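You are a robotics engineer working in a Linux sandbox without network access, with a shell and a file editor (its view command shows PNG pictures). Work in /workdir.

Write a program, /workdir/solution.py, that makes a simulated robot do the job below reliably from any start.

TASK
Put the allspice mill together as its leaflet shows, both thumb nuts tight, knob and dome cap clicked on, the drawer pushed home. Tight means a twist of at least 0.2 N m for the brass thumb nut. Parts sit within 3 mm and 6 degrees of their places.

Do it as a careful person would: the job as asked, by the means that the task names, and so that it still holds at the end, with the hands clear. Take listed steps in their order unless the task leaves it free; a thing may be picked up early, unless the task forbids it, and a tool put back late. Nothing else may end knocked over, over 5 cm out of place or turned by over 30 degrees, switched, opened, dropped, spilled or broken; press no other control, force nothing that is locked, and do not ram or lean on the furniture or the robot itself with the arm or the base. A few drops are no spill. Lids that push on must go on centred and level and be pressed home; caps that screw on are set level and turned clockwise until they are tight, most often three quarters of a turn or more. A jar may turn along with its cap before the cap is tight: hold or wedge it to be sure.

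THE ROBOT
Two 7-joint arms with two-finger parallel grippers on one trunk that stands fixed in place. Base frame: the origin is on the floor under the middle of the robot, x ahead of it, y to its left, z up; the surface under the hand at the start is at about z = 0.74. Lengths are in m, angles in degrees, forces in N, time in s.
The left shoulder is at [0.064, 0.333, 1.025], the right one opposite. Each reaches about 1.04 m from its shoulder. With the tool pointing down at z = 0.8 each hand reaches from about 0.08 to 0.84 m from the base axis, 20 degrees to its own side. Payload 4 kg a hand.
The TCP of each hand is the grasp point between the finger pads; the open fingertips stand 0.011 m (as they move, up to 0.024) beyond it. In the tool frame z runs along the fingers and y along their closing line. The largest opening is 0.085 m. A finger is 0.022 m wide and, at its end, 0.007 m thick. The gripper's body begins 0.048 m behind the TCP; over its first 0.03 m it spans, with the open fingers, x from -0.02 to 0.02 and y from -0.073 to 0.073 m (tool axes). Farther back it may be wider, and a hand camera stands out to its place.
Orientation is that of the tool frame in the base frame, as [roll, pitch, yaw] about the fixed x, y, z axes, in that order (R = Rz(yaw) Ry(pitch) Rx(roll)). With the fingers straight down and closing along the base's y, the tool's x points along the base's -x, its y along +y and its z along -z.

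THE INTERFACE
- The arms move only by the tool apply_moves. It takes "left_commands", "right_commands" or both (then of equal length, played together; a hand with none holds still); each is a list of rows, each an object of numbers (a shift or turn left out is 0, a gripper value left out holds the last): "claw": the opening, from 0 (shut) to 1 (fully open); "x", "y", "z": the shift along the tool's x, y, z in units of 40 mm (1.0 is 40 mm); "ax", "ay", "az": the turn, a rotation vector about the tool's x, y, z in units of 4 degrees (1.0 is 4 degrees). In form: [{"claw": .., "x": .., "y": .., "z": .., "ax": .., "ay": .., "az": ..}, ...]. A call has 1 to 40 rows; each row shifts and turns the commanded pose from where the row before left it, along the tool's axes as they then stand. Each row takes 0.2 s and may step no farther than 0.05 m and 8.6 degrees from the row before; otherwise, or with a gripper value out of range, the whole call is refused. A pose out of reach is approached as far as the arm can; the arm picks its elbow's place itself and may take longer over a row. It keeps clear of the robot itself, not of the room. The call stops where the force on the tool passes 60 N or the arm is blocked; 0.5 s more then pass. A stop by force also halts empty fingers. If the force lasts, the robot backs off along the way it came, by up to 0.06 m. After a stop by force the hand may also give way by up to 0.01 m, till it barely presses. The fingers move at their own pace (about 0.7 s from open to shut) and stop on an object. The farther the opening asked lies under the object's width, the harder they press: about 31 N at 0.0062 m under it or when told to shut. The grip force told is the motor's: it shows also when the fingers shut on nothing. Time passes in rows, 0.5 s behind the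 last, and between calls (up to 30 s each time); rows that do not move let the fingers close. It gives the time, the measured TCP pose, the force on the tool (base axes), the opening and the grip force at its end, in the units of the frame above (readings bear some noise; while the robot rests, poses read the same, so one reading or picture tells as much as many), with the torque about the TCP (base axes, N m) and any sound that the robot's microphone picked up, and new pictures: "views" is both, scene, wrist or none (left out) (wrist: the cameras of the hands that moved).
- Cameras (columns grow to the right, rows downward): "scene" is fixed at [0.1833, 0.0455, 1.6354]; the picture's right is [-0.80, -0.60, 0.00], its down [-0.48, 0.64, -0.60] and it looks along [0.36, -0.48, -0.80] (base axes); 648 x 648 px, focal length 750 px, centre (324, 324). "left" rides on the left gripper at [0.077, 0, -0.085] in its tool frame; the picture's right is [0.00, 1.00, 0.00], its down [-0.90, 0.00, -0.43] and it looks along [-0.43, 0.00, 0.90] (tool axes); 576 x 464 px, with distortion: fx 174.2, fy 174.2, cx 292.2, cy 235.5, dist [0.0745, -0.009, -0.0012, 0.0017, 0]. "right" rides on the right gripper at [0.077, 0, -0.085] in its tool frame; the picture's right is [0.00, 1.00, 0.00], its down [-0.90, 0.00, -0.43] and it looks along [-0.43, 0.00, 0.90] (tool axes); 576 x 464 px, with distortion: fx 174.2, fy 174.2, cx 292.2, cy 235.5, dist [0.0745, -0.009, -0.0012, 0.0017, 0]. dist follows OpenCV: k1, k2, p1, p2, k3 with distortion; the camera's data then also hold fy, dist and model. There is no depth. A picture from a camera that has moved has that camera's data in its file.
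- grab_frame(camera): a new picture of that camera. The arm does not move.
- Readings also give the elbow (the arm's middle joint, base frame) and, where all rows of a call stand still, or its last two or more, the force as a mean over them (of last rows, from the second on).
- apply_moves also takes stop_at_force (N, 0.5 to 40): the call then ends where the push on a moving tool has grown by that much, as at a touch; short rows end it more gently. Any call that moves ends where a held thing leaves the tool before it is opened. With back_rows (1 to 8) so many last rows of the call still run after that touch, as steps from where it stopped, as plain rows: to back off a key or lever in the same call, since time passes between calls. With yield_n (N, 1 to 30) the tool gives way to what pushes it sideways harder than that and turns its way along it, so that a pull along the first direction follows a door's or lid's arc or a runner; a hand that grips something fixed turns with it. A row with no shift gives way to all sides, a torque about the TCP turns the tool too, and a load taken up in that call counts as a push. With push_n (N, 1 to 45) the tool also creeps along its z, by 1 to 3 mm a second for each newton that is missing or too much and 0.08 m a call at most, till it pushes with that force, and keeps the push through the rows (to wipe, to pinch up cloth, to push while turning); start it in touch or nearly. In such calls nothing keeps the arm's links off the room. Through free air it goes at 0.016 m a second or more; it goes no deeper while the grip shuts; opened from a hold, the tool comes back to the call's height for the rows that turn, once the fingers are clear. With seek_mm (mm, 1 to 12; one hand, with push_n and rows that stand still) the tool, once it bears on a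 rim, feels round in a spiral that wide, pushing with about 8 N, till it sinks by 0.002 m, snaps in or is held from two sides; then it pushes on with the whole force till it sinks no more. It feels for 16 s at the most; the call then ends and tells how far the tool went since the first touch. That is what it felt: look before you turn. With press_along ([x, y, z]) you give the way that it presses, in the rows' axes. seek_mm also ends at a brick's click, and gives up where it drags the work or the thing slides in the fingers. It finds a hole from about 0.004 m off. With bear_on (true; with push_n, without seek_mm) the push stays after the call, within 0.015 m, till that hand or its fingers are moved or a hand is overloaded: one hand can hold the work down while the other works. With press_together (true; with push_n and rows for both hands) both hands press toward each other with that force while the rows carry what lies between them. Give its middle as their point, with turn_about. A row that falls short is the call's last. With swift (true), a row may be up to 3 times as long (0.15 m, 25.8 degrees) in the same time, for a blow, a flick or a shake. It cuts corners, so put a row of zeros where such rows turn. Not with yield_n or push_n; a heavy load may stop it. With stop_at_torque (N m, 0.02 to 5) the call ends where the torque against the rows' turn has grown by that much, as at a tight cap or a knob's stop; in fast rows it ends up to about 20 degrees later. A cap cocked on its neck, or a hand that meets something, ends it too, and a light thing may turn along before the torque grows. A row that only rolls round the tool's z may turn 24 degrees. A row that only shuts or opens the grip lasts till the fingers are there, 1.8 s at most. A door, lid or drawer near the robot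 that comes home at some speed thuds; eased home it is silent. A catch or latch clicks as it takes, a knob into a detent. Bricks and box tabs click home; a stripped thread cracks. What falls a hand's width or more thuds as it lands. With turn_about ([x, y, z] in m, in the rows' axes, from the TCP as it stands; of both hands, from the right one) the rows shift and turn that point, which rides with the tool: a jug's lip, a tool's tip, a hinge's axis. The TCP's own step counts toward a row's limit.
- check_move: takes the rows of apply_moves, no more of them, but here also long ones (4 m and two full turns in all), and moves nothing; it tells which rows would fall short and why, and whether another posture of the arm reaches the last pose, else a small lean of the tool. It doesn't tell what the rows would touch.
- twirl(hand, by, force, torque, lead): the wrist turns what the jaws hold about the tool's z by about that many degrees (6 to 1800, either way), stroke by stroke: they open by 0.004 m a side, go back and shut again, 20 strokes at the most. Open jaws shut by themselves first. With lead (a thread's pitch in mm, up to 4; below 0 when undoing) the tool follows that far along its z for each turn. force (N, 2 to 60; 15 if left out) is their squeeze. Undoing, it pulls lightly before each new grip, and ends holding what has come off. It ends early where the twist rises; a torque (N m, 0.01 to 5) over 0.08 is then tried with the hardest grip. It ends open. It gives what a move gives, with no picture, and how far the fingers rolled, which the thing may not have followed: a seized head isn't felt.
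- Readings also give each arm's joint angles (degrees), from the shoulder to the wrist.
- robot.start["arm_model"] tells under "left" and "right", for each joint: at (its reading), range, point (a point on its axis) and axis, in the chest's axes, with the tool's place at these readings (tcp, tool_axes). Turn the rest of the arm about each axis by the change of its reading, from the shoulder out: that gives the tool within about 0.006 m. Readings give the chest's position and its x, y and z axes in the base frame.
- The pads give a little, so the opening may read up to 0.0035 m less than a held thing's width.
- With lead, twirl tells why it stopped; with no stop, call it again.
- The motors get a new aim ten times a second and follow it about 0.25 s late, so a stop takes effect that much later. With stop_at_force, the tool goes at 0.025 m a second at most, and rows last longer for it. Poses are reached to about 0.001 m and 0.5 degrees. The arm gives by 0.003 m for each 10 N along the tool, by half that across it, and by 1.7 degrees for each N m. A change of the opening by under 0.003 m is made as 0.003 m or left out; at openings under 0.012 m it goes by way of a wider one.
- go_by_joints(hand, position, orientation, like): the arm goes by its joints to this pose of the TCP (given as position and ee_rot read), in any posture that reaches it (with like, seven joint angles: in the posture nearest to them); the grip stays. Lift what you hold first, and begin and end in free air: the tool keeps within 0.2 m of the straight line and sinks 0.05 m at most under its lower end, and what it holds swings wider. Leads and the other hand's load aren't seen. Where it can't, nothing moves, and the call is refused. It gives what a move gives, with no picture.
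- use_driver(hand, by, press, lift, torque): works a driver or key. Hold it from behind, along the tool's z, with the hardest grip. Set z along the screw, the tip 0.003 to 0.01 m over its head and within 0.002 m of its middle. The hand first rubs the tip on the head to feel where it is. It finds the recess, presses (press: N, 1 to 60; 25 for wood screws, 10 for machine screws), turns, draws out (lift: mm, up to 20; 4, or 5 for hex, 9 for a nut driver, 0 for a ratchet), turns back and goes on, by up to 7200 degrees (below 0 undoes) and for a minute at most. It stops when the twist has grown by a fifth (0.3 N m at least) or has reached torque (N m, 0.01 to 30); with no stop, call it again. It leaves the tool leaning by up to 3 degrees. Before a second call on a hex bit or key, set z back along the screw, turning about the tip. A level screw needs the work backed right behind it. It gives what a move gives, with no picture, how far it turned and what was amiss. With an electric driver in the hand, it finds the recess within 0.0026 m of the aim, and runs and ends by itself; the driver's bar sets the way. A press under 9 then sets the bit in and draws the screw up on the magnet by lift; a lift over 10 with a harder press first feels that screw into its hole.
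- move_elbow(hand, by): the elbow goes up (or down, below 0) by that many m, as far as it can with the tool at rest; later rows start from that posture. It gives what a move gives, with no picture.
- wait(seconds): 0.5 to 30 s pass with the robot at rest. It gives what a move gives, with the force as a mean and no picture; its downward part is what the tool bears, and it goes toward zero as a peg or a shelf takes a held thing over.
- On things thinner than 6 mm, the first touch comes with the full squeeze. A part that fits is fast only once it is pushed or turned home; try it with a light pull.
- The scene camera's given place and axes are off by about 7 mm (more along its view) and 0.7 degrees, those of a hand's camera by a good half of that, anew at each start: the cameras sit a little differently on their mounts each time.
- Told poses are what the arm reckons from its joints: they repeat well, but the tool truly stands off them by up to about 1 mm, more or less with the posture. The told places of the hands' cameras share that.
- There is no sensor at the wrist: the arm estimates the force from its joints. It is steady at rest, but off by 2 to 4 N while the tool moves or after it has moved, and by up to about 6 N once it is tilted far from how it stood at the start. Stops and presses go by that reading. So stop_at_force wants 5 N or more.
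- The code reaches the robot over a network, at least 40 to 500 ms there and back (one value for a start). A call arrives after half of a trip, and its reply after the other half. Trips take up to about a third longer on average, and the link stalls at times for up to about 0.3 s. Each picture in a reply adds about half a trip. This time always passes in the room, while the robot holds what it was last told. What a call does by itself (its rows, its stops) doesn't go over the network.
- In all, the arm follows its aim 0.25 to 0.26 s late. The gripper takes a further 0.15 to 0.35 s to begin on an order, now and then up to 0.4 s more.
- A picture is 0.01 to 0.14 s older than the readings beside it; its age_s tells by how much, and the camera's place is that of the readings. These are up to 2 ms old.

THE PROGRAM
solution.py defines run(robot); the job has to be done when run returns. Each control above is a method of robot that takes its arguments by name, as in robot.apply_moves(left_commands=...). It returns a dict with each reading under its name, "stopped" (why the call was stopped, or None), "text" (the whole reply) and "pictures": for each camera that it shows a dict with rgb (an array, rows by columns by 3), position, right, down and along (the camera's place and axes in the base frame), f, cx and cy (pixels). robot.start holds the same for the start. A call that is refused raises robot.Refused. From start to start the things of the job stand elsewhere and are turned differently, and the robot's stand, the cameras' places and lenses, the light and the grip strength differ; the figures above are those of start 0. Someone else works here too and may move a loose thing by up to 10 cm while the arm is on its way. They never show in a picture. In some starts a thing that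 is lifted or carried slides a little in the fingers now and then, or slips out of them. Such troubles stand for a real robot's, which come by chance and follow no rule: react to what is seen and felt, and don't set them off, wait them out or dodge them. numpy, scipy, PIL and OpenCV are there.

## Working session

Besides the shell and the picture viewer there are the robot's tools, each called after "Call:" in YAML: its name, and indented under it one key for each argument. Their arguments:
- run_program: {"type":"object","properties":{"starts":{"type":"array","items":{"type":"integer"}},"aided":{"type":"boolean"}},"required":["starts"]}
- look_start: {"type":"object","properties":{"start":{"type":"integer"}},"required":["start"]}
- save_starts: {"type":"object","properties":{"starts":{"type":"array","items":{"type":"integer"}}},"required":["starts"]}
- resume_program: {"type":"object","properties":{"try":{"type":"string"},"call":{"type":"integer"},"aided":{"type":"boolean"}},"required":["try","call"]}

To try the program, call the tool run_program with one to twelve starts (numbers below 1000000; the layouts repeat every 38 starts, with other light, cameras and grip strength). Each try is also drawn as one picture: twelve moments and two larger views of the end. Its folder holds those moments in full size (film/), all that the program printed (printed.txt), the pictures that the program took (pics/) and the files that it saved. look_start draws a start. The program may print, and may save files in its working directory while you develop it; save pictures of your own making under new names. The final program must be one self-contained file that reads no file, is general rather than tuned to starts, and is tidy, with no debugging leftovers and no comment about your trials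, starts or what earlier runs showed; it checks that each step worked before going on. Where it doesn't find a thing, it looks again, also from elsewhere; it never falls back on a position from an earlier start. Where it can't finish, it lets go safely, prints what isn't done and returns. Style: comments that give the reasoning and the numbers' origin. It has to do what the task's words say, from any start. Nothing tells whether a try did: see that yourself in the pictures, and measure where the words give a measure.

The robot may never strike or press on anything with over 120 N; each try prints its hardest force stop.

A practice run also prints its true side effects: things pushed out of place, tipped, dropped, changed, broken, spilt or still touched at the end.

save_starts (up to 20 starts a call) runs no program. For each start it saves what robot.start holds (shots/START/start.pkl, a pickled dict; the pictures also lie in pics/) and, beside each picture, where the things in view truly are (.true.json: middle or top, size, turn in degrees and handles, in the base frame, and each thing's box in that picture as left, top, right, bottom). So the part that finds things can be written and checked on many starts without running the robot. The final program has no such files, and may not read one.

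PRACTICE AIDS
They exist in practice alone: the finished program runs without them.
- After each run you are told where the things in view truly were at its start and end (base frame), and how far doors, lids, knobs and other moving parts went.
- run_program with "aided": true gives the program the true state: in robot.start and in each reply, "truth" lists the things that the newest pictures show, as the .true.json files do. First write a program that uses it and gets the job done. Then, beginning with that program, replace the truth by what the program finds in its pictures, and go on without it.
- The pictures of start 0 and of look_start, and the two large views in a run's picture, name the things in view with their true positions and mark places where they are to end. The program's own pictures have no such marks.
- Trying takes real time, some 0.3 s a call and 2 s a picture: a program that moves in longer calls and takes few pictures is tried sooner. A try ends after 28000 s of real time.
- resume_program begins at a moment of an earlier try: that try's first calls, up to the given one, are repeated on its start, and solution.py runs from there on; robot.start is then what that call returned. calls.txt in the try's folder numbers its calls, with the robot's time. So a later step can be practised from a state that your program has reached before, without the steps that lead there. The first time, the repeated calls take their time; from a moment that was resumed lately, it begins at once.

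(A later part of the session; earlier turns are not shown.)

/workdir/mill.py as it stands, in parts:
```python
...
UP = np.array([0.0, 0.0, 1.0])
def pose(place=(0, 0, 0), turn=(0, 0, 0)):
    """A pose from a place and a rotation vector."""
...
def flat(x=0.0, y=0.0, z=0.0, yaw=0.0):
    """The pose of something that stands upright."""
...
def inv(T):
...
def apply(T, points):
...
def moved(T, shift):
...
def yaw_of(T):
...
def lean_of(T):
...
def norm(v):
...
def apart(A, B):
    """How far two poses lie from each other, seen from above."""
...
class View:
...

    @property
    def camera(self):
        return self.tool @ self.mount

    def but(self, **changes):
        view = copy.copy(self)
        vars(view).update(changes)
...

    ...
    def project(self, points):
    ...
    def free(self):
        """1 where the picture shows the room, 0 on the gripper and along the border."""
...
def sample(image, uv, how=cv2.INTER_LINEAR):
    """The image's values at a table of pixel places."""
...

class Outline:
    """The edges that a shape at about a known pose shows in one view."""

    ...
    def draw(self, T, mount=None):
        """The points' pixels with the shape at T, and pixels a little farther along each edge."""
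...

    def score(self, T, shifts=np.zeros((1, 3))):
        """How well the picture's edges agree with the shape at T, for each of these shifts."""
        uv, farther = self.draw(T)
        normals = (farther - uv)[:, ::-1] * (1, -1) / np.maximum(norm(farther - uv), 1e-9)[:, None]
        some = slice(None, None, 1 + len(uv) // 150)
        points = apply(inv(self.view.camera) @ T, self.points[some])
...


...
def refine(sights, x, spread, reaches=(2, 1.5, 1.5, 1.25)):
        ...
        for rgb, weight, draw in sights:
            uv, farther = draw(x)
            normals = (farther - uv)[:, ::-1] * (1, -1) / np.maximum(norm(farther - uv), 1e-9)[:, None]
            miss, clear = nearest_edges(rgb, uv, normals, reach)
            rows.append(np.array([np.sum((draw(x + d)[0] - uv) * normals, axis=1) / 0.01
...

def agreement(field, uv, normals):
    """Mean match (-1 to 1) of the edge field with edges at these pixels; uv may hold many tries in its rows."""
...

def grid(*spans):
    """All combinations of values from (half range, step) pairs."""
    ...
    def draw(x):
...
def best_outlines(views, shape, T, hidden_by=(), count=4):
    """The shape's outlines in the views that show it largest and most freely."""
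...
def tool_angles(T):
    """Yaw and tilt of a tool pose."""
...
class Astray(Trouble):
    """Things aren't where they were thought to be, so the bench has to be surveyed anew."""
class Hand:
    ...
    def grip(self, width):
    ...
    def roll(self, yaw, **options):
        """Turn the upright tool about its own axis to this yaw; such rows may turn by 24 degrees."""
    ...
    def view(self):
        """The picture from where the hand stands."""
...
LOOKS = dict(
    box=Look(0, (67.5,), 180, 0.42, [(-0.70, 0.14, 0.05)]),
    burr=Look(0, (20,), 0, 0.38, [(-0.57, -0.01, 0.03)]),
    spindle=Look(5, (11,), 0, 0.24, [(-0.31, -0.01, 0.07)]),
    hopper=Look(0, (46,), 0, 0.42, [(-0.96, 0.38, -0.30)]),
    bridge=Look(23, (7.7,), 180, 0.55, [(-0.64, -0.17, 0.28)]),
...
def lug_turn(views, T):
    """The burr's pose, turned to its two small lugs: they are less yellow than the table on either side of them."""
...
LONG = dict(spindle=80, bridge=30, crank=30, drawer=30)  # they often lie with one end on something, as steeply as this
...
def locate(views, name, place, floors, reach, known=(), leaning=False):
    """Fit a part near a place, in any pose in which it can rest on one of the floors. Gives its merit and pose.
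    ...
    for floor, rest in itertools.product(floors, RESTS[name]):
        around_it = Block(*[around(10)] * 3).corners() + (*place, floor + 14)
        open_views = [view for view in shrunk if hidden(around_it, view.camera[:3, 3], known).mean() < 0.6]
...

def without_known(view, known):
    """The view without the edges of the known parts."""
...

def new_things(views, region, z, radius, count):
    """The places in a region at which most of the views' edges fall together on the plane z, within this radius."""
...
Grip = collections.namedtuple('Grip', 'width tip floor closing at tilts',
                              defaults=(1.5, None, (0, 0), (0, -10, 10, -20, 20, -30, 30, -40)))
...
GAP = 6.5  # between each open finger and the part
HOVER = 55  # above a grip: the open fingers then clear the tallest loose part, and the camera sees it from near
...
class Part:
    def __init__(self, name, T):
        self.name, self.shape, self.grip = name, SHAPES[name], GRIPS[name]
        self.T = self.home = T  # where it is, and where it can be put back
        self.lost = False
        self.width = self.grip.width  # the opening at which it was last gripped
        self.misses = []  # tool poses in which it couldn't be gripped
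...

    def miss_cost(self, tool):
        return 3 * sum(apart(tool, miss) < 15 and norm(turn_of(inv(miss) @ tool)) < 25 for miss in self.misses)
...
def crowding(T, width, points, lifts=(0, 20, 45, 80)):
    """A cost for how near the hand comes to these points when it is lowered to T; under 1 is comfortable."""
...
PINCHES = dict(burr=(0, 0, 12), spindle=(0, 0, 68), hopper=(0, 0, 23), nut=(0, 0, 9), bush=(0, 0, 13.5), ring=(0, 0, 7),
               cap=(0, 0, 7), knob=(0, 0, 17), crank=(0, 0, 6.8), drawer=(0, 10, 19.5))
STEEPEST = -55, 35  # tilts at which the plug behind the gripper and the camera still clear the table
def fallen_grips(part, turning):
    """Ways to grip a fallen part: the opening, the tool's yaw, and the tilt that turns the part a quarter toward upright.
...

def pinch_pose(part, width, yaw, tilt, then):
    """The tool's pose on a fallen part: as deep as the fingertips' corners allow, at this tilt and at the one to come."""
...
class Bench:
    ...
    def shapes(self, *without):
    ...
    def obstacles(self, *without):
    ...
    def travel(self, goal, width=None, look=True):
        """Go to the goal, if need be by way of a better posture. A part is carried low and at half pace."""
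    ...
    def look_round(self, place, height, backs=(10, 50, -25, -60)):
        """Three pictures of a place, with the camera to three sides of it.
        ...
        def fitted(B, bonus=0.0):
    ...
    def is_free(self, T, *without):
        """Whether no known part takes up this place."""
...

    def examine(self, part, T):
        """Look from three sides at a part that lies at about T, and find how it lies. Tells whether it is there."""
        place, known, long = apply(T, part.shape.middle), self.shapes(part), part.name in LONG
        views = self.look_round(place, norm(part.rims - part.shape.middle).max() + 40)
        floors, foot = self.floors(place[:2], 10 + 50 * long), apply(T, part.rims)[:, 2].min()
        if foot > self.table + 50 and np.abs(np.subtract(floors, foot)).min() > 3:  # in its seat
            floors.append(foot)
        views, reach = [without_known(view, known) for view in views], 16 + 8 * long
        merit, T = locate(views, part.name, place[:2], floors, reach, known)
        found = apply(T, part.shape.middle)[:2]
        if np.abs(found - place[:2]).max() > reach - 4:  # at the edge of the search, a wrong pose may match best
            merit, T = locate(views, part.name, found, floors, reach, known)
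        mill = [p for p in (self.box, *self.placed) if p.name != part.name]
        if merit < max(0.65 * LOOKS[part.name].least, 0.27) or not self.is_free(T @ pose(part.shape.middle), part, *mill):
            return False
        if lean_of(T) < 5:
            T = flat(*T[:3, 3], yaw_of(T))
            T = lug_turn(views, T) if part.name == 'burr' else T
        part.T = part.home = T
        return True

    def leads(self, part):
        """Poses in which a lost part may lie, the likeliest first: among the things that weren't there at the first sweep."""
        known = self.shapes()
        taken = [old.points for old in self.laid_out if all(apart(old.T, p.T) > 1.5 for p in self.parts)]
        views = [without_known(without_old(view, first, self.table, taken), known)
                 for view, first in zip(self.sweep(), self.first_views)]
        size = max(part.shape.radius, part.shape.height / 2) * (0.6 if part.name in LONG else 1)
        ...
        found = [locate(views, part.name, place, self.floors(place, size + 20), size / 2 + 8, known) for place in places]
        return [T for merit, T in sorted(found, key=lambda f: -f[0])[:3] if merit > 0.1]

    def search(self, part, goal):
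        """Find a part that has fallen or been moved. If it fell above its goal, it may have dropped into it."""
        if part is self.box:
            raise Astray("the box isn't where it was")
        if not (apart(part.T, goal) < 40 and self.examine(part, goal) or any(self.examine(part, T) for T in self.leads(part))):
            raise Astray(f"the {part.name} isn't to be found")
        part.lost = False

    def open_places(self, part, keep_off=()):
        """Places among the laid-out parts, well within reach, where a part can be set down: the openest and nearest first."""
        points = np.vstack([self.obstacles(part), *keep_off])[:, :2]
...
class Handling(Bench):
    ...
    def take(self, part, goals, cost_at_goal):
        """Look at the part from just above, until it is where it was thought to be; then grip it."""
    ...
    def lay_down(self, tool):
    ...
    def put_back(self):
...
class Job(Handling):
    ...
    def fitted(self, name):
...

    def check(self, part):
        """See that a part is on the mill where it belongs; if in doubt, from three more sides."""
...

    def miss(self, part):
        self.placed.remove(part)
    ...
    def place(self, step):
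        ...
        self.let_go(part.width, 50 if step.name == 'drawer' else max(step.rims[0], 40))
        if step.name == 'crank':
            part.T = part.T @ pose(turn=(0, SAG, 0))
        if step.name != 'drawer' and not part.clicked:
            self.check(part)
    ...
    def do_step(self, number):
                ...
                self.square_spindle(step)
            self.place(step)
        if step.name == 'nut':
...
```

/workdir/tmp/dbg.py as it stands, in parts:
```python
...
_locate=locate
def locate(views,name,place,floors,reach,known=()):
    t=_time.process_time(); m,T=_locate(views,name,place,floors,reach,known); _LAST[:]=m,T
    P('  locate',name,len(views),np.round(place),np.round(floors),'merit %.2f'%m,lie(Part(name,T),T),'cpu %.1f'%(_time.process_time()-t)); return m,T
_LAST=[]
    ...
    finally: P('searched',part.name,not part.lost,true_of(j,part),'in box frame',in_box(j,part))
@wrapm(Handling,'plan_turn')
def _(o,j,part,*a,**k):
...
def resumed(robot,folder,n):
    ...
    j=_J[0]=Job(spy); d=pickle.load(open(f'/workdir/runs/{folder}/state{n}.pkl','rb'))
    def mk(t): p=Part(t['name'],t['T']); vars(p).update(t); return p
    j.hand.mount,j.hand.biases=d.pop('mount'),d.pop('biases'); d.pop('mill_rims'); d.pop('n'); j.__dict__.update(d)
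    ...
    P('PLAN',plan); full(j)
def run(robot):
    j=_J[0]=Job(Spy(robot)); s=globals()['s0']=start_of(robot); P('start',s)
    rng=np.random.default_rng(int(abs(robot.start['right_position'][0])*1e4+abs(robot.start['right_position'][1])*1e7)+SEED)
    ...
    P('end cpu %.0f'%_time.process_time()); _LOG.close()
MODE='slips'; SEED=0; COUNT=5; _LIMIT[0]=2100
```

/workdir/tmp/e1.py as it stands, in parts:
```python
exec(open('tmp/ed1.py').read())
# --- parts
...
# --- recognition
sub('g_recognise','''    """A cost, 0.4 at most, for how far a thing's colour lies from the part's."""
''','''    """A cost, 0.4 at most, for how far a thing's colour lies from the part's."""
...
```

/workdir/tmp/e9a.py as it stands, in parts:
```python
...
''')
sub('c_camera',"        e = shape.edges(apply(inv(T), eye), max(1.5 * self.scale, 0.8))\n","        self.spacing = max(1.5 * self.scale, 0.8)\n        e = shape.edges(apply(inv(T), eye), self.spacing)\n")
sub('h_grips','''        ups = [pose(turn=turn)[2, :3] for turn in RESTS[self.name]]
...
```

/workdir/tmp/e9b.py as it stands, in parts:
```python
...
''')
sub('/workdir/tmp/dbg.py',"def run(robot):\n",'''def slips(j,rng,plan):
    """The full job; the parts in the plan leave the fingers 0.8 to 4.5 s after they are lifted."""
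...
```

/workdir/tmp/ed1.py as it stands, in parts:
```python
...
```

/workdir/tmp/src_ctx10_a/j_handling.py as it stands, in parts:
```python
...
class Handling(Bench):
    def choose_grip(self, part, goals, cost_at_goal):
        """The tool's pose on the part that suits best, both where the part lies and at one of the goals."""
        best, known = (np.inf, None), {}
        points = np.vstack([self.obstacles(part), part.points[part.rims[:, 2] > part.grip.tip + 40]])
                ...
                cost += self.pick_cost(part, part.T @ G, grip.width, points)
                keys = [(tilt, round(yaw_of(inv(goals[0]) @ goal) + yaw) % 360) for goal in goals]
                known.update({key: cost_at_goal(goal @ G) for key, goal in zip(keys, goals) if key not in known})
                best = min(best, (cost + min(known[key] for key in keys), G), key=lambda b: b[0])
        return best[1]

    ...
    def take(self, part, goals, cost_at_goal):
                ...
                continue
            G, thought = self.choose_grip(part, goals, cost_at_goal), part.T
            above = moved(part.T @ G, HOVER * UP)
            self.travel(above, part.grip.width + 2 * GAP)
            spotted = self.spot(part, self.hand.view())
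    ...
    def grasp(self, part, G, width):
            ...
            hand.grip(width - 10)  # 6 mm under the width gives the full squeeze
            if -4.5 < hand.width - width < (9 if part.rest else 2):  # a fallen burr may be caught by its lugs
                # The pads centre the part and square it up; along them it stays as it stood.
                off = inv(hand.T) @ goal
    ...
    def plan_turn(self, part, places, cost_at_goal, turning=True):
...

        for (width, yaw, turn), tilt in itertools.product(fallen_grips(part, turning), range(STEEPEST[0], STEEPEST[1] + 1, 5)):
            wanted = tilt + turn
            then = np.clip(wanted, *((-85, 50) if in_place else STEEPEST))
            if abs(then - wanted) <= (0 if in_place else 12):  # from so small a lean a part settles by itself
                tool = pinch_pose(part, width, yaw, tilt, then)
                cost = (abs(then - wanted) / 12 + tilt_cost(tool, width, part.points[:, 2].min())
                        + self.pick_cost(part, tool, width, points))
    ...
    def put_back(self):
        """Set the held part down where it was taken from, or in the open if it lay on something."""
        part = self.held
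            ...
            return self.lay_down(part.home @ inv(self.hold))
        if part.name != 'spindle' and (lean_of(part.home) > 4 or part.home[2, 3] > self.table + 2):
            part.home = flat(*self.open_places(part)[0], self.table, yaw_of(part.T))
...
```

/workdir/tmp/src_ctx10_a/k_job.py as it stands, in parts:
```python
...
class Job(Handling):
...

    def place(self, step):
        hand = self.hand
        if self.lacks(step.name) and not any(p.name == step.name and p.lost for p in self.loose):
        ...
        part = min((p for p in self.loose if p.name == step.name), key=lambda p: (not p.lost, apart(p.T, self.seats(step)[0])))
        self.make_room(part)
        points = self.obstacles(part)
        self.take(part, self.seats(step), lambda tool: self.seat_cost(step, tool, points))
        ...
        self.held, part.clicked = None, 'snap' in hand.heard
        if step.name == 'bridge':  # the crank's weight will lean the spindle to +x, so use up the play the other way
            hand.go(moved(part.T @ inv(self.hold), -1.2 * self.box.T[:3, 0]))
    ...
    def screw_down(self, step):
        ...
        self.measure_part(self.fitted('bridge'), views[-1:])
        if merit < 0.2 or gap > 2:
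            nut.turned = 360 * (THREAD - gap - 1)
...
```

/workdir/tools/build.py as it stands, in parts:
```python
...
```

```bash
cd /workdir && export OMP_NUM_THREADS=1 OPENBLAS_NUM_THREADS=1 && cat > tmp/e2.py <<'E'
exec(open('tmp/ed1.py').read())
cut('g_recognise','def without_known','def new_things','''def without(view, *fields):
    """The view without the edges that run the same way as those in one of these edge fields."""
    way = view.field / (norm(view.field) + 1e-3)[..., None]
    explained = np.max([np.sum(way * field, axis=2) for field in fields], axis=0)
    return view.but(field=view.field * np.clip(1 - 1.5 * explained, 0, 1)[..., None])


def without_known(view, known):
    """The view without the edges of the known things."""
    field = np.zeros_like(view.field)
    for shape, T in known:
        uv, normals = edge_pixels(*Outline(view, shape, T, [k for k in known if k[1] is not T]).draw(T))
        for (u, v), value in zip(uv, doubled(normals)):
            cv2.circle(field, (round(u), round(v)), 2, value.tolist(), -1)
    return without(view, field)


def without_old(view, earlier, table, taken):
    """The view without the edges that an earlier picture from its place shows, to within a pixel.

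    `taken` are the points of things that stood in the earlier picture, and have been moved since."""
    old = earlier.field.copy()
    for points in taken:
        hull = cv2.convexHull(earlier.project(points).astype(np.int32))
        cv2.polylines(cv2.fillConvexPoly(old, hull, 0), [hull], True, 0, 4)
    ground = np.insert(grid((200, 50), (200, 50)) + view.camera[:2, 3], 2, table, axis=1)
    warp = cv2.findHomography(earlier.project(ground), view.project(ground))[0]
    old = cv2.warpPerspective(old, warp, view.free.shape[::-1])
    return without(view, *[np.roll(old, shift, (0, 1)) for shift in grid((1, 1), (1, 1))])


''')
sub('g_recognise',"uv, normals = edge_pixels(*Outline(view, shape, T, [k for k in known if k[1] is not T]).draw(T))","uv, normals = Outline(view, shape, T, [k for k in known if k[1] is not T]).normals(T)")
sub('c_camera','''    def score(self, T, shifts=np.zeros((1, 3))):
        """How well the picture's edges agree with the shape at T, for each of these shifts."""
        uv, farther = self.draw(T)
        normals = (farther - uv)[:, ::-1] * (1, -1) / np.maximum(norm(farther - uv), 1e-9)[:, None]
''','''    def score(self, T, shifts=np.zeros((1, 3))):
        """How well the picture's edges agree with the shape at T, for each of these shifts."""
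        uv, normals = with_normals(*self.draw(T))
''')
sub('c_camera','''class Outline:
''','''def with_normals(uv, farther):
    """Pixels on edges and the edges' normals there, from pixels a little farther along them."""
    return uv, (farther - uv)[:, ::-1] * (1, -1) / np.maximum(norm(farther - uv), 1e-9)[:, None]


class Outline:
''')
sub('g_recognise',"Outline(view, shape, T, [k for k in known if k[1] is not T]).normals(T)","with_normals(*Outline(view, shape, T, [k for k in known if k[1] is not T]).draw(T))")
sub('d_fit','''            uv, farther = draw(x)
            normals = (farther - uv)[:, ::-1] * (1, -1) / np.maximum(norm(farther - uv), 1e-9)[:, None]
''','''            uv, normals = with_normals(*draw(x))
''')
sub('d_fit','''        uv, farther = draw(x)
        normals = (farther - uv)[:, ::-1] * (1, -1) / norm(farther - uv)[:, None]
''','''        normals = with_normals(*draw(x))[1]
''')
cut('d_fit','def agreement','def grid','''def doubled(normals):
    """The edge field's values for clear edges with these normals."""
    return np.stack([normals[..., 0] ** 2 - normals[..., 1] ** 2, 2 * normals[..., 0] * normals[..., 1]], -1)


def agreement(field, uv, normals):
    """Mean match (-1 to 1) of the edge field with edges at these pixels; uv may hold many tries in its rows."""
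    return np.mean(np.sum(sample(field, uv) * doubled(normals), axis=-1), axis=-1)


''')
E
python3 tmp/e2.py && python3 tools/build.py && cat > tmp/f7.py <<'E'
import sys; A=sys.argv[1:]; sys.argv=['x']; exec(open('tmp/f5.py').read())
i=int(A[0]); d=RR[i]; name,place,known,b,vs=setup(d); raw=[unpack(v) for v in d['view']]; sh=SHAPES[name]
t=truth_near(d,name,place); c=np.array(t['centre'])*1000; ims=[]
for fl in ([797.],[807.5]):
    t0=time.process_time(); me,T=locate(vs,name,place[:2],[b.table]+fl if 0 else fl,60,known) if 0 else locate(vs,name,c[:2]+(3,2),[b.table,*fl],12,known)
    print(fl,me,lie(name,T),norm(mid(name,T)-c),[round(float(o.score(T)[0]),2) for o in best_outlines(vs,sh,T,known,3)],[round(float(o.score(T)[0]),2) for o in best_outlines(raw,sh,T,known,3)],time.process_time()-t0)
    if not ims: ims=[crop(v,c,[(sh,T)],150,400) for v in raw]
ims+=[crop(v.but(rgb=np.uint8(np.dstack([norm(v.field)]*3)*255)),c,[],150,400) for v in vs]
sheet(ims,3,f'/workdir/tmp/m{i}.png')
E
(python3 tmp/f7.py 68 > tmp/o0.txt 2>&1 & python3 tmp/f7.py 12 > tmp/o1.txt 2>&1; wait); cat tmp/o0.txt tmp/o1.txt; python3 -c "
import cv2,numpy as np
cv2.imwrite('tmp/m.png',np.vstack([cv2.imread('tmp/m68.png'),cv2.imread('tmp/m12.png')]))"
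```

```text
[797.0] 0.0 mid [ 720.  -364.   799.4] lean 0 21.86604923521026 [] [] 0.120244134
[807.5] 0.37245979174259913 mid [ 717.4 -365.5  821.9] lean 112 1.1064340049357702 [0.43, 0.46, 0.37] [0.53, 0.57, 0.57] 5.996282022
[797.0] 0.0 mid [ 508.  -333.   799.2] lean 0 58.88860939596151 [] [] 0.13873684699999989
[807.5] 0.22889174687427563 mid [ 504.8 -338.4  862.8] lean 19 5.869146908689547 [0.1, 0.17, 0.37] [0.17, 0.25, 0.47] 6.322343672
```

View /workdir/tmp/m.png

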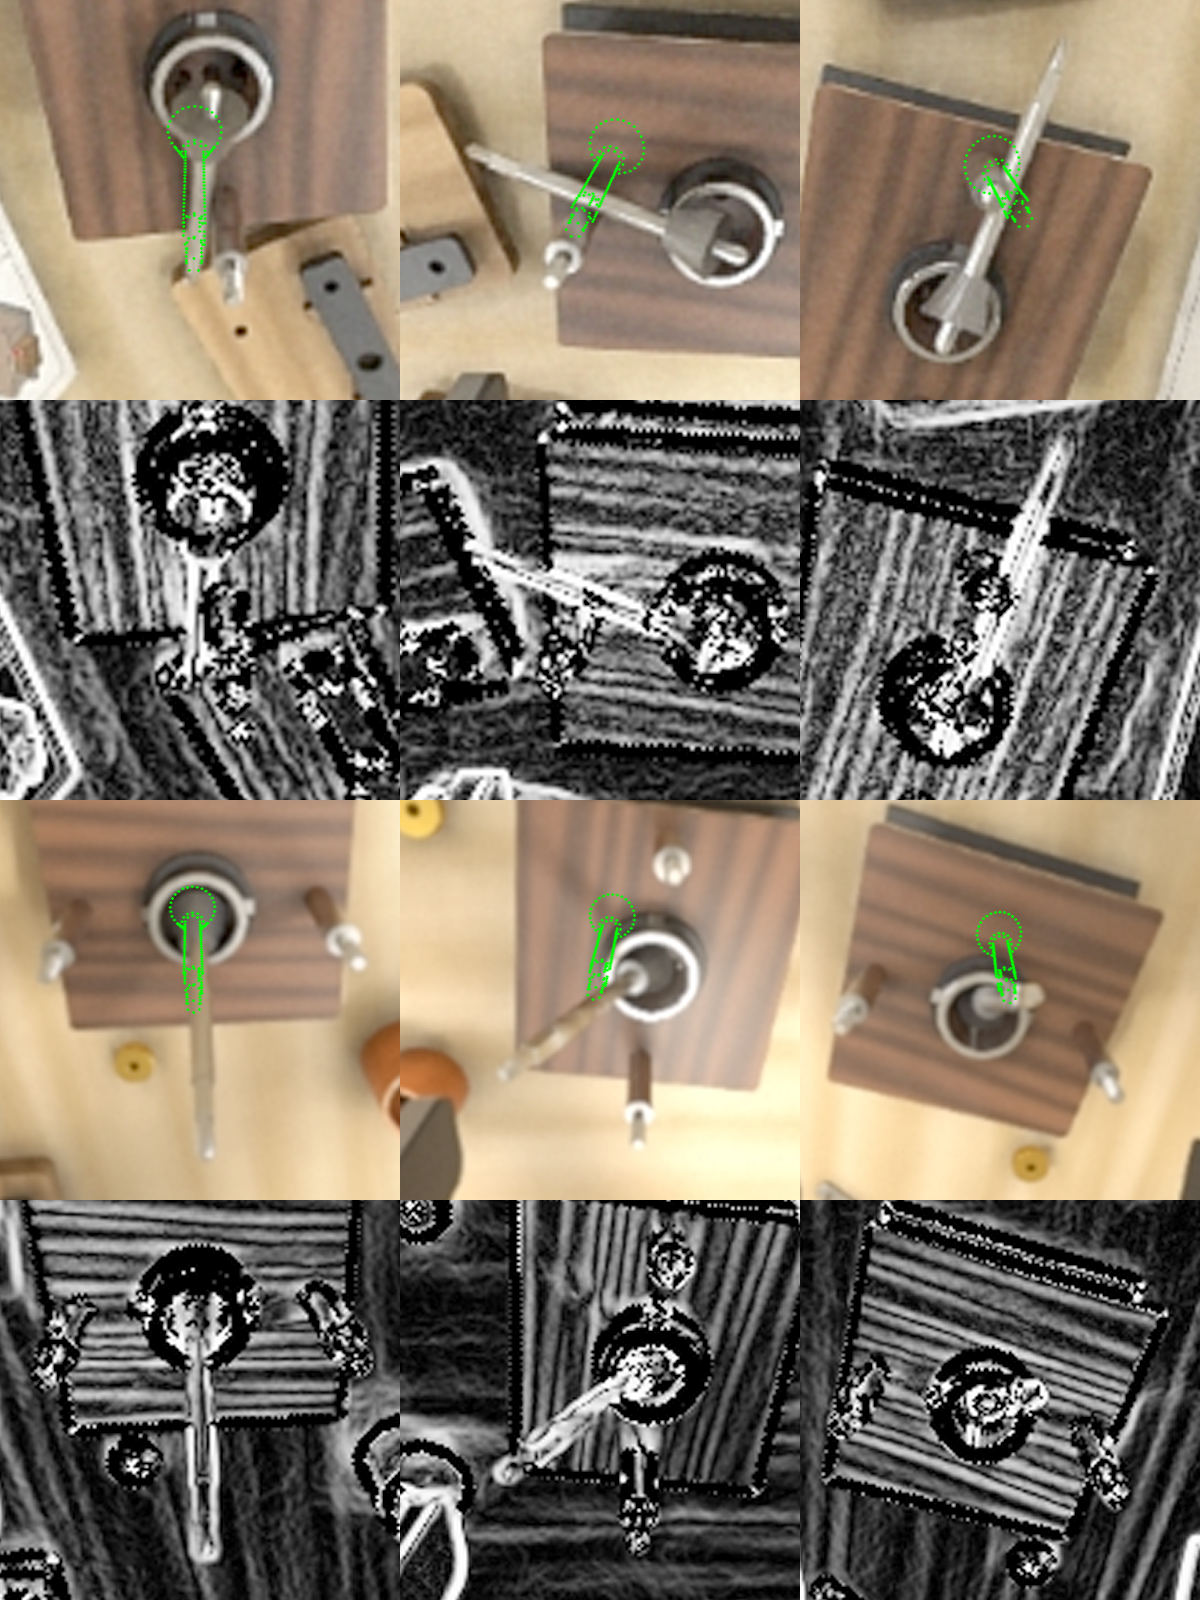

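```bash
cd /workdir && cat > tmp/e3.py <<'E'
exec(open('tmp/ed1.py').read())
sub('g_recognise',"(*place, floor + 14)","(*place, floor + (30 if name == 'spindle' else 14))")
cut('i_bench','    def examine(self','    def leads','''    def examine(self, part, T):
        """Look from three sides at a part that lies at about T, and find how it lies. Tells whether it is there."""
        place, known, long = apply(T, part.shape.middle), self.shapes(part), part.name in LONG
        views = self.look_round(place, norm(part.rims - part.shape.middle).max() + 40)
        views, reach, least = [without_known(view, known) for view in views], 16 + 8 * long, LOOKS[part.name].least
        floors, foot = self.floors(place[:2], 10 + 50 * long), apply(T, part.rims)[:, 2].min()
        if foot > self.table + 50 and np.abs(np.subtract(floors, foot)).min() > 3:  # in its seat
            floors.append(foot)
            reach = 56 if part.name == 'spindle' else reach  # from afar it doesn't show on the box's grain
        merit, T = locate(views, part.name, place[:2], floors, reach, known)
        if not long and merit < least:  # it may lean on the edge of something
            merit, T = max((merit + 0.05, T), locate(views, part.name, place[:2], floors, reach, known, True), key=lambda f: f[0])
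        found = apply(T, part.shape.middle)[:2]
        if np.abs(found - place[:2]).max() > reach - 4:  # at the edge of the search, a wrong pose may match best
            merit, T = locate(views, part.name, found, floors, min(reach, 24), known)
        mill = [p for p in (self.box, *self.placed) if p.name != part.name]
        if merit < min(max(0.65 * least, 0.29), least) or not self.is_free(T @ pose(part.shape.middle), part, *mill):
            return False
        if sum(norm(found - place) < 30 for place in part.empty) > 1:  # what looks like it there is something else
            return False
        if lean_of(T) < 5:
            T = flat(*T[:3, 3], yaw_of(T))
            T = lug_turn(views, T) if part.name == 'burr' else T
        part.T = part.home = T
        return True

''')
sub('i_bench',"return [T for merit, T in sorted(found, key=lambda f: -f[0])[:3] if merit > 0.1]","return [T for _, T in sorted(found, key=lambda f: -f[0])]")
cut('i_bench','    def search(self','    def open_places','''    def search(self, part, goal):
        """Find a part that has fallen or been moved. If it fell near its goal, that is the first place to look."""
        if part is self.box:
            raise Astray("the box isn't where it was")
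        near = apart(part.T, goal) < 60
        if not (near and self.examine(part, goal) or any(self.examine(part, T) for T in [*self.leads(part), *[goal] * (not near)])):
            raise Astray(f"the {part.name} isn't to be found")
        part.lost = False

''')
E
python3 tmp/e3.py; grep -n "GAP\|\.misses\|OTHER_GRIPS\|PINCHES" src/*.py
```

```text
src/h_grips.py:25:OTHER_GRIPS = dict(crank=[Grip(20, 6.5, 6.5, 90)], burr=[Grip(40, 9, 8.5)])  # with a finger above the arm or a lug
src/h_grips.py:26:GAP = 6.5  # between each open finger and the part
src/h_grips.py:39:        self.misses = []  # tool poses in which it couldn't be gripped
src/h_grips.py:57:        return 3 * sum(apart(tool, miss) < 15 and norm(turn_of(inv(miss) @ tool)) < 25 for miss in self.misses)
src/h_grips.py:85:PINCHES = dict(burr=(0, 0, 12), spindle=(0, 0, 68), hopper=(0, 0, 23), nut=(0, 0, 9), bush=(0, 0, 13.5), ring=(0, 0, 7),
src/h_grips.py:108:    middle = tool_pose(apply(part.T, PINCHES[part.name]), yaw, tilt)
src/j_handling.py:12:        for extra, grip in enumerate((part.grip, *OTHER_GRIPS.get(part.name, ()))):
src/j_handling.py:25:        return self.hand.strain(tool, HOVER) + crowding(tool, width + 2 * GAP, points) + part.miss_cost(tool)
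src/j_handling.py:39:            self.travel(above, part.grip.width + 2 * GAP)
src/j_handling.py:46:                    self.travel(above, part.grip.width + 2 * GAP, look=False)
src/j_handling.py:64:        part.misses.append(goal)
src/j_handling.py:123:        return places, lambda tool: self.hand.strain(tool, HOVER) + crowding(tool, part.grip.width + 2 * GAP, points)
src/j_handling.py:126:        self.travel(moved(tool, HOVER * UP), width + 2 * GAP, look=False)
src/j_handling.py:187:        self.hand.grip(width + 2 * GAP)
src/k_job.py:59:        B, width = self.box.T if B is None else B, GRIPS[step.name].width + GAP
src/k_job.py:255:        if len(part.misses) > 1 and not part.lost and gaps and min(gaps)[0] < 25:
src/k_job.py:256:            part.misses = []
```

```bash
cd /workdir && cat > tmp/e4.py <<'E'
exec(open('tmp/ed1.py').read())
cut('i_bench','''        merit, T = locate(views, part.name, place[:2], floors, reach, known)
        if not long''','''        mill = [p for p''','''
        def find(middle, reach):
            level = locate(views, part.name, middle, floors, reach, known)
            if long or level[0] > least:
                return level
            leaning = locate(views, part.name, middle, floors, reach, known, leaning=True)  # on the edge of something
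            return leaning if leaning[0] > level[0] + 0.05 else level

        merit, T = find(place[:2], reach)
        found = apply(T, part.shape.middle)[:2]
        if np.abs(found - place[:2]).max() > reach - 4:  # at the edge of the search, a wrong pose may match best
            merit, T = find(found, min(reach, 24))
''')
sub('i_bench',"sum(norm(found - place) < 30 for place in part.empty) > 1:  # what looks like it there is something else","sum(apart(T, empty) < 30 for empty in part.empty) > 1:  # something there only looks like it")
sub('h_grips','''OTHER_GRIPS = dict(crank=[Grip(20, 6.5, 6.5, 90)], burr=[Grip(40, 9, 8.5)])  # with a finger above the arm or a lug
''','''OTHER_GRIPS = dict(  # for a part that has something right beside it
    burr=[Grip(40, 9, 8.5)],  # with a finger above a lug
    bridge=[Grip(24, 1.5, 1.5, 0, (x, 0)) for x in (-28, 28, -50, 50)],
    crank=[Grip(20, 6.5, 6.5, 90), Grip(15, 1, 1, 0, (36, 0))])  # with a finger above its arm; by its arm
''')
sub('h_grips','''        self.misses = []  # tool poses in which it couldn't be gripped
''','''        self.misses = []  # tool poses in which it couldn't be gripped
        self.empty = []  # its supposed poses when the fingers shut on nothing
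''')
sub('h_grips','''    def miss_cost(self, tool):''','''    @property
    def room(self):
        """How much wider than the part the fingers come down. After every other miss they try with less."""
        return 6 if len(self.misses) % 2 else 2 * GAP

    def miss_cost(self, tool):''')
sub('h_grips','''def pinch_pose(part, width, yaw, tilt, then):''','''def pinch_pose(part, along, width, yaw, tilt, then):''')
sub('h_grips',"apply(part.T, PINCHES[part.name]), yaw","apply(part.T, PINCHES[part.name] + along * UP), yaw")
sub('j_handling','''        """The tool's pose on the part that suits best, both where the part lies and at one of the goals."""
        best, known = (np.inf, None), {}''','''        """The tool's pose on the part that suits best, both where it lies and at one of the goals, and its width there."""
        best, known = (np.inf, None, None), {}''')
sub('j_handling',"keys = [(tilt, round(","keys = [(grip.at, tilt, round(")
sub('j_handling','''for key in keys), G), key=lambda b: b[0])
        return best[1]''','''for key in keys), G, grip.width), key=lambda b: b[0])
        return best[1:]''')
sub('j_handling',"crowding(tool, width + 2 * GAP, points) + part.miss_cost(tool)","crowding(tool, width + part.room, points) + part.miss_cost(tool)")
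sub('j_handling','''            G, thought = self.choose_grip(part, goals, cost_at_goal), part.T
            above = moved(part.T @ G, HOVER * UP)
            self.travel(above, part.grip.width + 2 * GAP)''','''            (G, width), thought = self.choose_grip(part, goals, cost_at_goal), part.T
            above = moved(part.T @ G, HOVER * UP)
            self.travel(above, width + part.room)''')
sub('j_handling','''                    self.travel(above, part.grip.width + 2 * GAP, look=False)
                return self.grasp(part, G, part.grip.width)''','''                    self.travel(above, width + part.room, look=False)
                return self.grasp(part, G, width)''')
sub('j_handling','''            if -4.5 < hand.width - width < (9 if part.rest else 2):  # a fallen burr may be caught by its lugs
''','''            if hand.width < width - 4.5:
                part.empty.append(part.T)
            elif hand.width < width + (9 if part.name == 'burr' and part.rest else 2.5):  # it may be caught by its lugs
''')
sub('j_handling','''        part.misses.append(goal)
        self.let_go(width)
''','''        hand.grip(width + part.room)
        self.rise(HOVER)
        part.misses.append(goal)
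''')
sub('j_handling','''        for (width, yaw, turn), tilt in itertools.product(fallen_grips(part, turning), range(STEEPEST[0], STEEPEST[1] + 1, 5)):
''','''        alongs = (0, -22, 19) if part.name == 'spindle' else [0]  # to either end of its shaft
        tilts = range(STEEPEST[0], STEEPEST[1] + 1, 5)
        for along, (width, yaw, turn), tilt in itertools.product(alongs, fallen_grips(part, turning), tilts):
''')
sub('j_handling','''                tool = pinch_pose(part, width, yaw, tilt, then)
                cost = (abs(then - wanted) / 12 + tilt_cost''','''                tool = pinch_pose(part, along, width, yaw, tilt, then)
                cost = (abs(along) / 20 + abs(then - wanted) / 12 + tilt_cost''')
sub('j_handling',"self.travel(moved(tool, HOVER * UP), width + 2 * GAP, look=False)","self.travel(moved(tool, HOVER * UP), width + part.room, look=False)")
sub('j_handling','''        """Set the held part down where it was taken from, or in the open if it lay on something."""''','''        """Set the held part down where it was taken from, or in the open if it lay on or against something."""''')
sub('j_handling',"if part.name != 'spindle' and (lean_of(part.home) > 4 or part.home[2, 3] > self.table + 2):","if part.name != 'spindle' and (part.fell or part.home[2, 3] > self.table + 2):")
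sub('h_grips',"        self.lost = False\n","        self.lost = self.fell = False\n")
sub('i_bench','''            raise Astray(f"the {part.name} isn't to be found")
        part.lost = False''','''            raise Astray(f"the {part.name} isn't to be found")
        part.lost, part.fell = False, True''')
E
python3 tmp/e4.py; sed -n '/def put_back/,$p' src/j_handling.py; grep -n "set_aside" -A7 src/k_job.py | head -12
```

```text
    def put_back(self):
        """Set the held part down where it was taken from, or in the open if it lay on or against something."""
        part = self.held
        if part.rest:
            return self.lay_down(part.home @ inv(self.hold))
        if part.name != 'spindle' and (part.fell or part.home[2, 3] > self.table + 2):
            part.home = flat(*self.open_places(part)[0], self.table, yaw_of(part.T))
        turns = range(0, 360, 30) if part.name in ROUND else [0]
        home = min((part.home @ flat(yaw=yaw) for yaw in turns), key=lambda T: self.hand.strain(T @ inv(self.hold)))
        self.travel(moved(home @ inv(self.hold), HOVER * UP))
        self.measure_hold(self.hand.view())
        self.sink(home, (7,), 3, seek=3 * (part.name == 'spindle'))  # its pin has to find the stand's hole
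        part.T = home
        self.let_go(part.width)
94:    def set_aside(self, part, way=()):
95-        """Move a loose part to an open place, off the way that the box is to go."""
96-        square = np.insert(grid((80, 16), (80, 16)), 2, 0, axis=1)
97-        T = flat(*self.open_places(part, [apply(B, square) for B in way])[0], self.table, yaw_of(part.T))
98-        self.take(part, [T], self.hand.strain)
99-        part.home = T
100-        self.put_back()
101-
--
116:                self.set_aside(part, way)
117-            shift = apply(way[-1], (handle, 0, 0)) - apply(way[0], (handle, 0, 0))
118-            self.take(box, [moved(way[0], shift)], lambda tool: hand.strain(tool, HOVER) + crowding(tool, 60, self.clutter))
```

```bash
cd /workdir && cat > tmp/e5.py <<'E'
exec(open('tmp/ed1.py').read())
sub('h_grips',"        self.lost = self.fell = False\n","        self.lost = False\n")
sub('i_bench',"part.lost, part.fell = False, True","part.lost = False")
cut('j_handling','    def put_back(self):','        turns = range','''    def put_back(self, place=None):
        """Set the held part down: at this place or in the open; the spindle and a fallen part where they were taken from."""
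        part = self.held
        if part.rest:
            return self.lay_down(part.home @ inv(self.hold))
        if part.name != 'spindle':
            part.home = flat(*(self.open_places(part)[0] if place is None else place), self.table, yaw_of(part.T))
''')
sub('k_job','''        T = flat(*self.open_places(part, [apply(B, square) for B in way])[0], self.table, yaw_of(part.T))
        self.take(part, [T], self.hand.strain)
        part.home = T
        self.put_back()
''','''        place = self.open_places(part, [apply(B, square) for B in way])[0]
        self.take(part, [flat(*place, self.table, yaw_of(part.T))], self.hand.strain)
        self.put_back(place)
''')
sub('h_grips',"# where it is, and where it can be put back","# where it is, and where it was taken from")
cut('k_job','    def check(self, part):','    def miss(self','''    def found_at(self, part, place, views):
        """Whether the pictures show a part on the mill within 2 mm of a place or above it; the part then has that pose.

        The bare posts and collar match a missing part less well, and only well under its place."""
        part.T = place
        merit = self.measure_part(part, views)
        return merit > 0.8 * LOOKS[part.name].least and apart(place, part.T) < 3 and (part.T - place)[2, 3] > -2

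    def round_place(self, part, place):
        return self.look_round(place[:3, 3], part.shape.height + 75, (20,))

    def check(self, part):
        """See that a part is on the mill where it belongs; if in doubt, from three more sides."""
        view, place = self.hand.view(), part.T
        self.measure_box(view)
        if part.name == 'nut':  # a nut may shift the bridge, which the bush has to meet
            self.measure_part(self.fitted('bridge'), [view])
        if not (self.found_at(part, place, [view]) or self.found_at(part, place, self.round_place(part, place))):
            self.miss(part)

''')
E
python3 tmp/e5.py; grep -h -E "^[0-9]+ part (crank|knob|nut|spindle|cap) " runs/02[4689]_start*/log.txt | awk '{print $3,$4,$6,$7,$8,$9,$10}' | tr -d '[' | python3 -c "
import sys,collections,numpy as np
D=collections.defaultdict(list)
for l in sys.stdin:
    p=l.split(); D[p[0],p[1]].append([float(x) for x in p[2:6]])
for k,v in D.items():
    v=np.array(v); v[:,1]=abs(v[:,1]); print(k,len(v),v.min(0),v.max(0))
"
```

```text
('spindle', '1') 27 [ 0.15  0.   -1.4  57.  ] [ 0.56  1.4   1.4  57.  ]
('nut', '1') 36 [  0.74  50.4   -0.6  128.  ] [  0.91  52.9    0.7  128.  ]
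('nut', '2') 36 [  0.72  51.3   -0.8  120.1 ] [  0.85  53.3    1.2  122.5 ]
('crank', '1') 95 [  0.42   0.    -1.1  149.5 ] [  0.8   3.3   1.9 151.4]
('crank', '3') 17 [  0.58   0.    -1.5  149.7 ] [  0.65   2.     0.7  150.6 ]
('knob', '1') 11 [  0.44  72.9   -5.4  148.1 ] [  0.79  76.3    2.9  151.  ]
('knob', '3') 2 [  0.63  72.9   -4.1  149.9 ] [  0.68  73.6   -2.6  151.  ]
('spindle', '3') 1 [-3.0e-02  0.0e+00  0.0e+00  5.7e+01] [-3.0e-02  0.0e+00  0.0e+00  5.7e+01]
```

```bash
cd /workdir && cat > tmp/e6.py <<'E'
exec(open('tmp/ed1.py').read())
cut('k_job','    def found_at(self','    def miss(self','''    def height_over(self, part, place):
        """Look from three sides at a place on the mill. Gives how high above it the part sits; None if it isn't there.

        Where a part is missing, the bare posts and collar match it less well, and at least 7 mm under its place."""
        part.T = place
        merit = self.measure_part(part, self.look_round(place[:3, 3], part.shape.height + 75, (20,)))
        height = (part.T - place)[2, 3]
        return height if merit > 0.8 * LOOKS[part.name].least and height > -5 else None

    def check(self, part):
        """See that a part is on the mill where it belongs; if in doubt, from three more sides."""
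        view, place = self.hand.view(), part.T
        self.measure_box(view)
        if part.name == 'nut':  # a nut may shift the bridge, which the bush has to meet
            self.measure_part(self.fitted('bridge'), [view])
        if (self.measure_part(part, [view]) < 0.3 or apart(place, part.T) > 3) and self.height_over(part, place) is None:
            self.miss(part)

    def dropped_in(self, part, step):
        """Whether a part that slipped out near its place has dropped right into it. If it is stuck on the way, it is found."""
        seat, last = moved(self.seats(step)[0], self.seat_offset(step)), part.T
        if not part.lost or step.name == 'drawer' or apart(last, seat) > 80:
            return False
        height = self.height_over(part, seat)
        if height is None or apart(part.T, seat) > 5:
            part.T = last
            return False
        part.lost = False
        return height < step.slack

''')
cut('k_job','''        self.make_room(part)
''','''        if step.name == 'bridge':''','''        if self.dropped_in(part, step):
            return self.count_in(part)
        self.make_room(part)
        points = self.obstacles(part)
        self.take(part, self.seats(step), lambda tool: self.seat_cost(step, tool, points))
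        hand.heard = ''
        part.T = self.set_in(step)
        self.count_in(part)
''')
sub('k_job','''    def place(self, step):
''','''    def count_in(self, part):
        self.loose.remove(part)
        self.placed.append(part)
        self.held, part.clicked = None, 'snap' in self.hand.heard

    def place(self, step):
''')
sub('k_job',"        if merit < 0.2 or gap > 2:","        if merit < 0.4 or abs(gap) > 3:")
E
python3 tmp/e6.py; sed -n '/def screw_down/,/def square/p' src/k_job.py | tail -14; sed -n '/def measure_part/,/def height_over/p' src/k_job.py
```

```text
            if not gripped:
                break
        self.rise(40, look=True)
        views = [hand.view()]
        views.append(self.look_from(tool_pose(hand.T[:3, 3], hand.yaw + 100 * np.sign(middle - hand.yaw))))
        self.measure_box(views[-1])
        nut.T = self.box.T @ seat
        merit, gap = self.measure_part(nut, views), (inv(self.box.T @ seat) @ nut.T)[2, 3]
        self.measure_part(self.fitted('bridge'), views[-1:])
        if merit < 0.4 or abs(gap) > 3:
            nut.turned = 360 * (THREAD - gap - 1)
            raise Trouble("a thumb nut isn't down on the bridge")

    def square_spindle(self, step):
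    def measure_part(self, part, views):
        """Measure a part on the mill, as all have some play. One picture can't tell a height from a shift; several can."""
        depth = 4 * (len(views) > 1)
        if part.name == 'crank':
            T, merit = fit(self.outlines(part, views), part.T, (1, 1, 0.3, 0.3, 0.3 + depth, 4), (2, 2, 0, 0, depth, 8))
        else:
            T, merit = fit(self.outlines(part, views), part.T, (3, 3, depth, 0, 0, 0), (2, 2, 2 * depth, 0, 0, 0))
        if merit > 0.3:
            part.T = T
        return merit

    def height_over(self, part, place):
```

```bash
cd /workdir && cat > tmp/e7.py <<'E'
exec(open('tmp/ed1.py').read())
sub('k_job','''        if merit < 0.4 or abs(gap) > 3:
''','''        if merit < 0.4 and not gripped:
            self.miss(nut)
        if merit < 0.4 or gap > 2:
''')
sub('k_job','''            return self.count_in(part)
        self.make_room(part)
''','''            return self.count_in(part)
        if step.name == 'crank' and part.T[2, 3] < self.table + 50:  # unless it has fallen onto the mill
            self.square_spindle(step)
        self.make_room(part)
''')
sub('k_job','''            if step.name == 'crank':
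                self.square_spindle(step)
            self.place(step)''','''            self.place(step)''')
s=open('tmp/dbg.py').read()
s=s.replace("def locate(views,name,place,floors,reach,known=()):\n    t=_time.process_time(); m,T=_locate(views,name,place,floors,reach,known); _LAST[:]=m,T","def locate(views,name,place,floors,reach,known=(),leaning=False):\n    t=_time.process_time(); m,T=_locate(views,name,place,floors,reach,known,leaning); _LAST[:]=m,T")
s=s.replace("P('  locate',name,len(views),","P('  locate',name,len(views),'leaning' if leaning else '',reach,")
s=s.replace("    def mk(t): p=Part(t['name'],t['T']); vars(p).update(t); return p","    def mk(t): p=Part(t['name'],t['T']); vars(p).update(t); return p")
s=s.replace("@wrapm(Handling,'plan_turn')","""@wrapm(Job,'dropped_in')
def _(o,j,part,step):
    lost=part.lost; r=o(j,part,step)
    if lost: P('dropped_in',part.name,r,'lost',part.lost,in_box(j,part))
    return r
@wrapm(Handling,'choose_grip')
def _(o,j,part,*a):
    G,w=o(j,part,*a); P('grip',part.name,G[:3,3].round(),np.round(tool_angles(G)),w,'room',part.room); return G,w
@wrapm(Handling,'plan_turn')""")
open('tmp/dbg.py','w').write(s)
E
python3 tmp/e7.py; for s in 21 27 25 33 37 23 20 24; do echo "== $s"; grep -E "STATE|DROP|TROUBLE" runs/029_start$s/log.txt | grep -A3 -B1 DROP | tail -8 | cut -c1-110; done; cat tmp/mock.py
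```

```text
== 21
98 STATE at call 34 placed 1
113 DROP spindle row 20 from (box frame) [  1.  -1. 113.]
115 TROUBLE the spindle slipped out of the fingers
115 STATE at call 41 placed 1
266 TROUBLE the spindle wasn't gripped
== 27
95 STATE at call 35 placed 1
111 DROP spindle row 14 from (box frame) [ -0.  -1. 113.]
114 TROUBLE the spindle slipped out of the fingers
114 STATE at call 42 placed 1
277 TROUBLE the spindle wasn't gripped
== 25
175 STATE at call 54 placed 0
193 DROP burr row 18 from (box frame) [ -1.  -1. 148.]
197 TROUBLE the burr slipped out of the fingers
197 STATE at call 61 placed 0
320 TROUBLE the burr isn't to be found
== 33
177 STATE at call 63 placed 3
278 TROUBLE the bridge wasn't gripped
--
293 STATE at call 97 placed 3
307 DROP ring row 0 from (box frame) [ 135. -168.   12.]
310 TROUBLE the ring slipped out of the fingers
310 STATE at call 106 placed 3
325 TROUBLE the bridge wasn't gripped
== 37
600 TROUBLE the nut slipped out of the fingers
600 STATE at call 193 placed 4
886 STATE at call 287 placed 5
1064 STATE at call 355 placed 6
1079 DROP bush row 10 from (box frame) [-116.   86.  173.]
1083 TROUBLE the bush slipped out of the fingers
1083 STATE at call 362 placed 6
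1197 TROUBLE the bush isn't to be found
== 23
224 DROP hopper row 10 from (box frame) [-65. -48. 169.]
228 TROUBLE the hopper slipped out of the fingers
228 STATE at call 82 placed 2
327 STATE at call 116 placed 3
347 DROP bridge row 3 from (box frame) [  2. -30. 224.]
350 TROUBLE the bridge slipped out of the fingers
350 STATE at call 124 placed 3
466 TROUBLE the bridge isn't to be found
== 20
242 DROP bridge row 5 from (box frame) [-156.   40.  148.]
245 TROUBLE the bridge slipped out of the fingers
245 STATE at call 93 placed 3
368 STATE at call 130 placed 4
382 DROP nut row 0 from (box frame) [ 52.  -1. 136.]
393 TROUBLE the nut slipped out of the fingers
393 STATE at call 142 placed 4
422 TROUBLE the nut slipped out of the fingers
== 24
63 STATE at call 24 placed 0
98 DROP burr row 0 from (box frame) [-1.  1. 87.]
102 TROUBLE the burr slipped out of the fingers
102 STATE at call 33 placed 0
158 TROUBLE the burr isn't to be found
import sys,os,pickle; sys.path.insert(0,'/workdir'); os.makedirs('/tmp/mock',exist_ok=True); os.chdir('/tmp/mock')
import solution as S, numpy as np
from solution import *
L=pickle.load(open('/workdir/runs/013_start8/log.pkl','rb'))
class R:
    class Refused(Exception): pass
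    def __init__(s):
        s.start=pickle.load(open('/workdir/shots/8/start.pkl','rb')); s.T=read_pose(s.start,'right'); s.w=85; s.t=0; s.j7=-150
    def rep(s):
        return dict({'right_joint angles':[0,20,0,90,0,70,s.j7]},clock=s.t,right_position=s.T[:3,3]/1000,right_ee_rot=Rotation.from_matrix(s.T[:3,:3]).as_euler('xyz',degrees=True),right_ft_force=[0,0,0],right_wrist_torque=[0,0,0],right_width=s.w/1000,stopped=None,text='heard: snap',truth=L[int(s.t)%len(L)][1].get('truth'))
    def apply_moves(s,right_commands=(),**k):
        assert len(right_commands)<=40
        for r in right_commands:
            sh=np.array([r.get(a,0) for a in 'xyz'])*40; tu=np.array([r.get('a'+a,0) for a in 'xyz'])*4
            assert norm(sh)<=50 and (norm(tu)<=8.6 or norm(tu[:2])+norm(sh)<1e-6 and norm(tu)<=24),(sh,tu)
            s.T=s.T@pose(sh,tu); s.t+=.2; s.j7-=tu[2]
            if 'claw' in r: w=r['claw']*85; s.w=(w+9 if w else 6) if w<s.w-10 and w<60 and len(right_commands)==1 else w
        s.t+=.8
        return s.rep()
    def grab_frame(s,**k): return {}
n=[0]
def view(h):
    i=n[0]; n[0]+=1
    r=L[[0,1,2,3,4,5,6,7,9,10,11,12,13,14,15,16,16,16,16,16,17,18,19][i]][1] if i<23 else min(L,key=lambda l:apart(read_pose(l[1],'right'),h.T))[1]
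    v=View(r['pictures']['right'],85,h.mount); h.biases.append(np.zeros(3))
    if i>=23: v.tool=h.T
    return v
Hand.view=view
Bench.spot=lambda *a:True
Bench.check_hold=lambda *a:None
_h=Job.measure_hold
def mh(j,v): H=j.hold; _h(j,v); j.hold=H
Job.measure_hold=mh
_b=Job.measure_box
def mb(j,v): B=j.box.T; _b(j,v); j.shift_mill(B); return 1
Job.measure_box=mb
_p=Job.measure_part
def mp(j,p,v): T=p.T; _p(j,p,v); p.T=T; return 1
Job.measure_part=mp
S._LIMIT[0]=int(sys.argv[1])
if sys.argv[2:]: S.DROPS[8]=sys.argv[2]
S.fit_upright0=S.fit_upright
S.fit_upright=lambda o,T,r,t=0:(T,1) if r==25 else S.fit_upright0(o,T,r,t)
S.run(R())
import resource; print('maxrss MB',resource.getrusage(resource.RUSAGE_SELF).ru_maxrss/1024)
```

```bash
cd /workdir && python3 - <<'E'
s=open('tmp/dbg.py').read()
s=s.replace("def run(robot):\n","""RES={115:('029_start21',41),114:('029_start27',42),197:('029_start25',61),177:('029_start33',63),1083:('029_start37',362),350:('029_start23',124),393:('029_start20',142),102:('029_start24',33)}
def run(robot):
    c=robot.start['clock']
    if c>5:
        k=min(RES,key=lambda k:abs(k-c)); j=resumed(robot,*RES[k]); _LIMIT[0]=c+600; P('resumed',RES[k],c)
        def go():
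            for number in range(len(j.placed),min(len(j.placed)+MORE,12)): j.attempt(j.do_step,number); print('step ok',STEPS[number].name,j.hand.reply['clock'])
        guarded(go); P('end cpu %.0f'%_time.process_time()); return
""").replace("MODE='slips'; SEED=0;","MORE=1; MODE='slips'; SEED=0;")
open('tmp/dbg.py','w').write(s)
E
python3 tools/build.py tmp/dbg.py; python3 -m pyflakes solution.py 2>/dev/null | head; grep -E "^ *#(41|42) " runs/029_start21/log.txt runs/029_start27/log.txt | cut -c1-80; sed -n 40,43p runs/029_start21/calls.txt | cut -c1-150;  grep -E "STATE|DROP|TROUBLE" runs/029_start33/log.txt | head -8; timeout 300 python3 tmp/mock.py 200 2>&1 | tail -3
```

```text
runs/029_start21/log.txt:    #41 115.4 apply_moves n=1 claw=0 {} -> [ 502.4 -355
runs/029_start21/log.txt:    #42 118.8 apply_moves n=9 claw=85 {'views': 'wrist'
runs/029_start27/log.txt:    #41 112.2 apply_moves n=5  {} -> [ 699.9 -408.   94
runs/029_start27/log.txt:    #42 113.5 apply_moves n=1 claw=0 {} -> [ 699.9 -408
40 114.1 s apply_moves
41 115.4 s apply_moves
42 118.8 s apply_moves
43 123.0 s apply_moves
67 STATE at call 24 placed 0
107 STATE at call 34 placed 1
133 STATE at call 45 placed 2
162 STATE at call 56 placed 3
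174 DROP bridge row 22 from (box frame) [ 194. -248.   46.]
177 TROUBLE the bridge slipped out of the fingers
177 STATE at call 63 placed 3
278 TROUBLE the bridge wasn't gripped
solution.TimeUp

maxrss MB 217.46875
```

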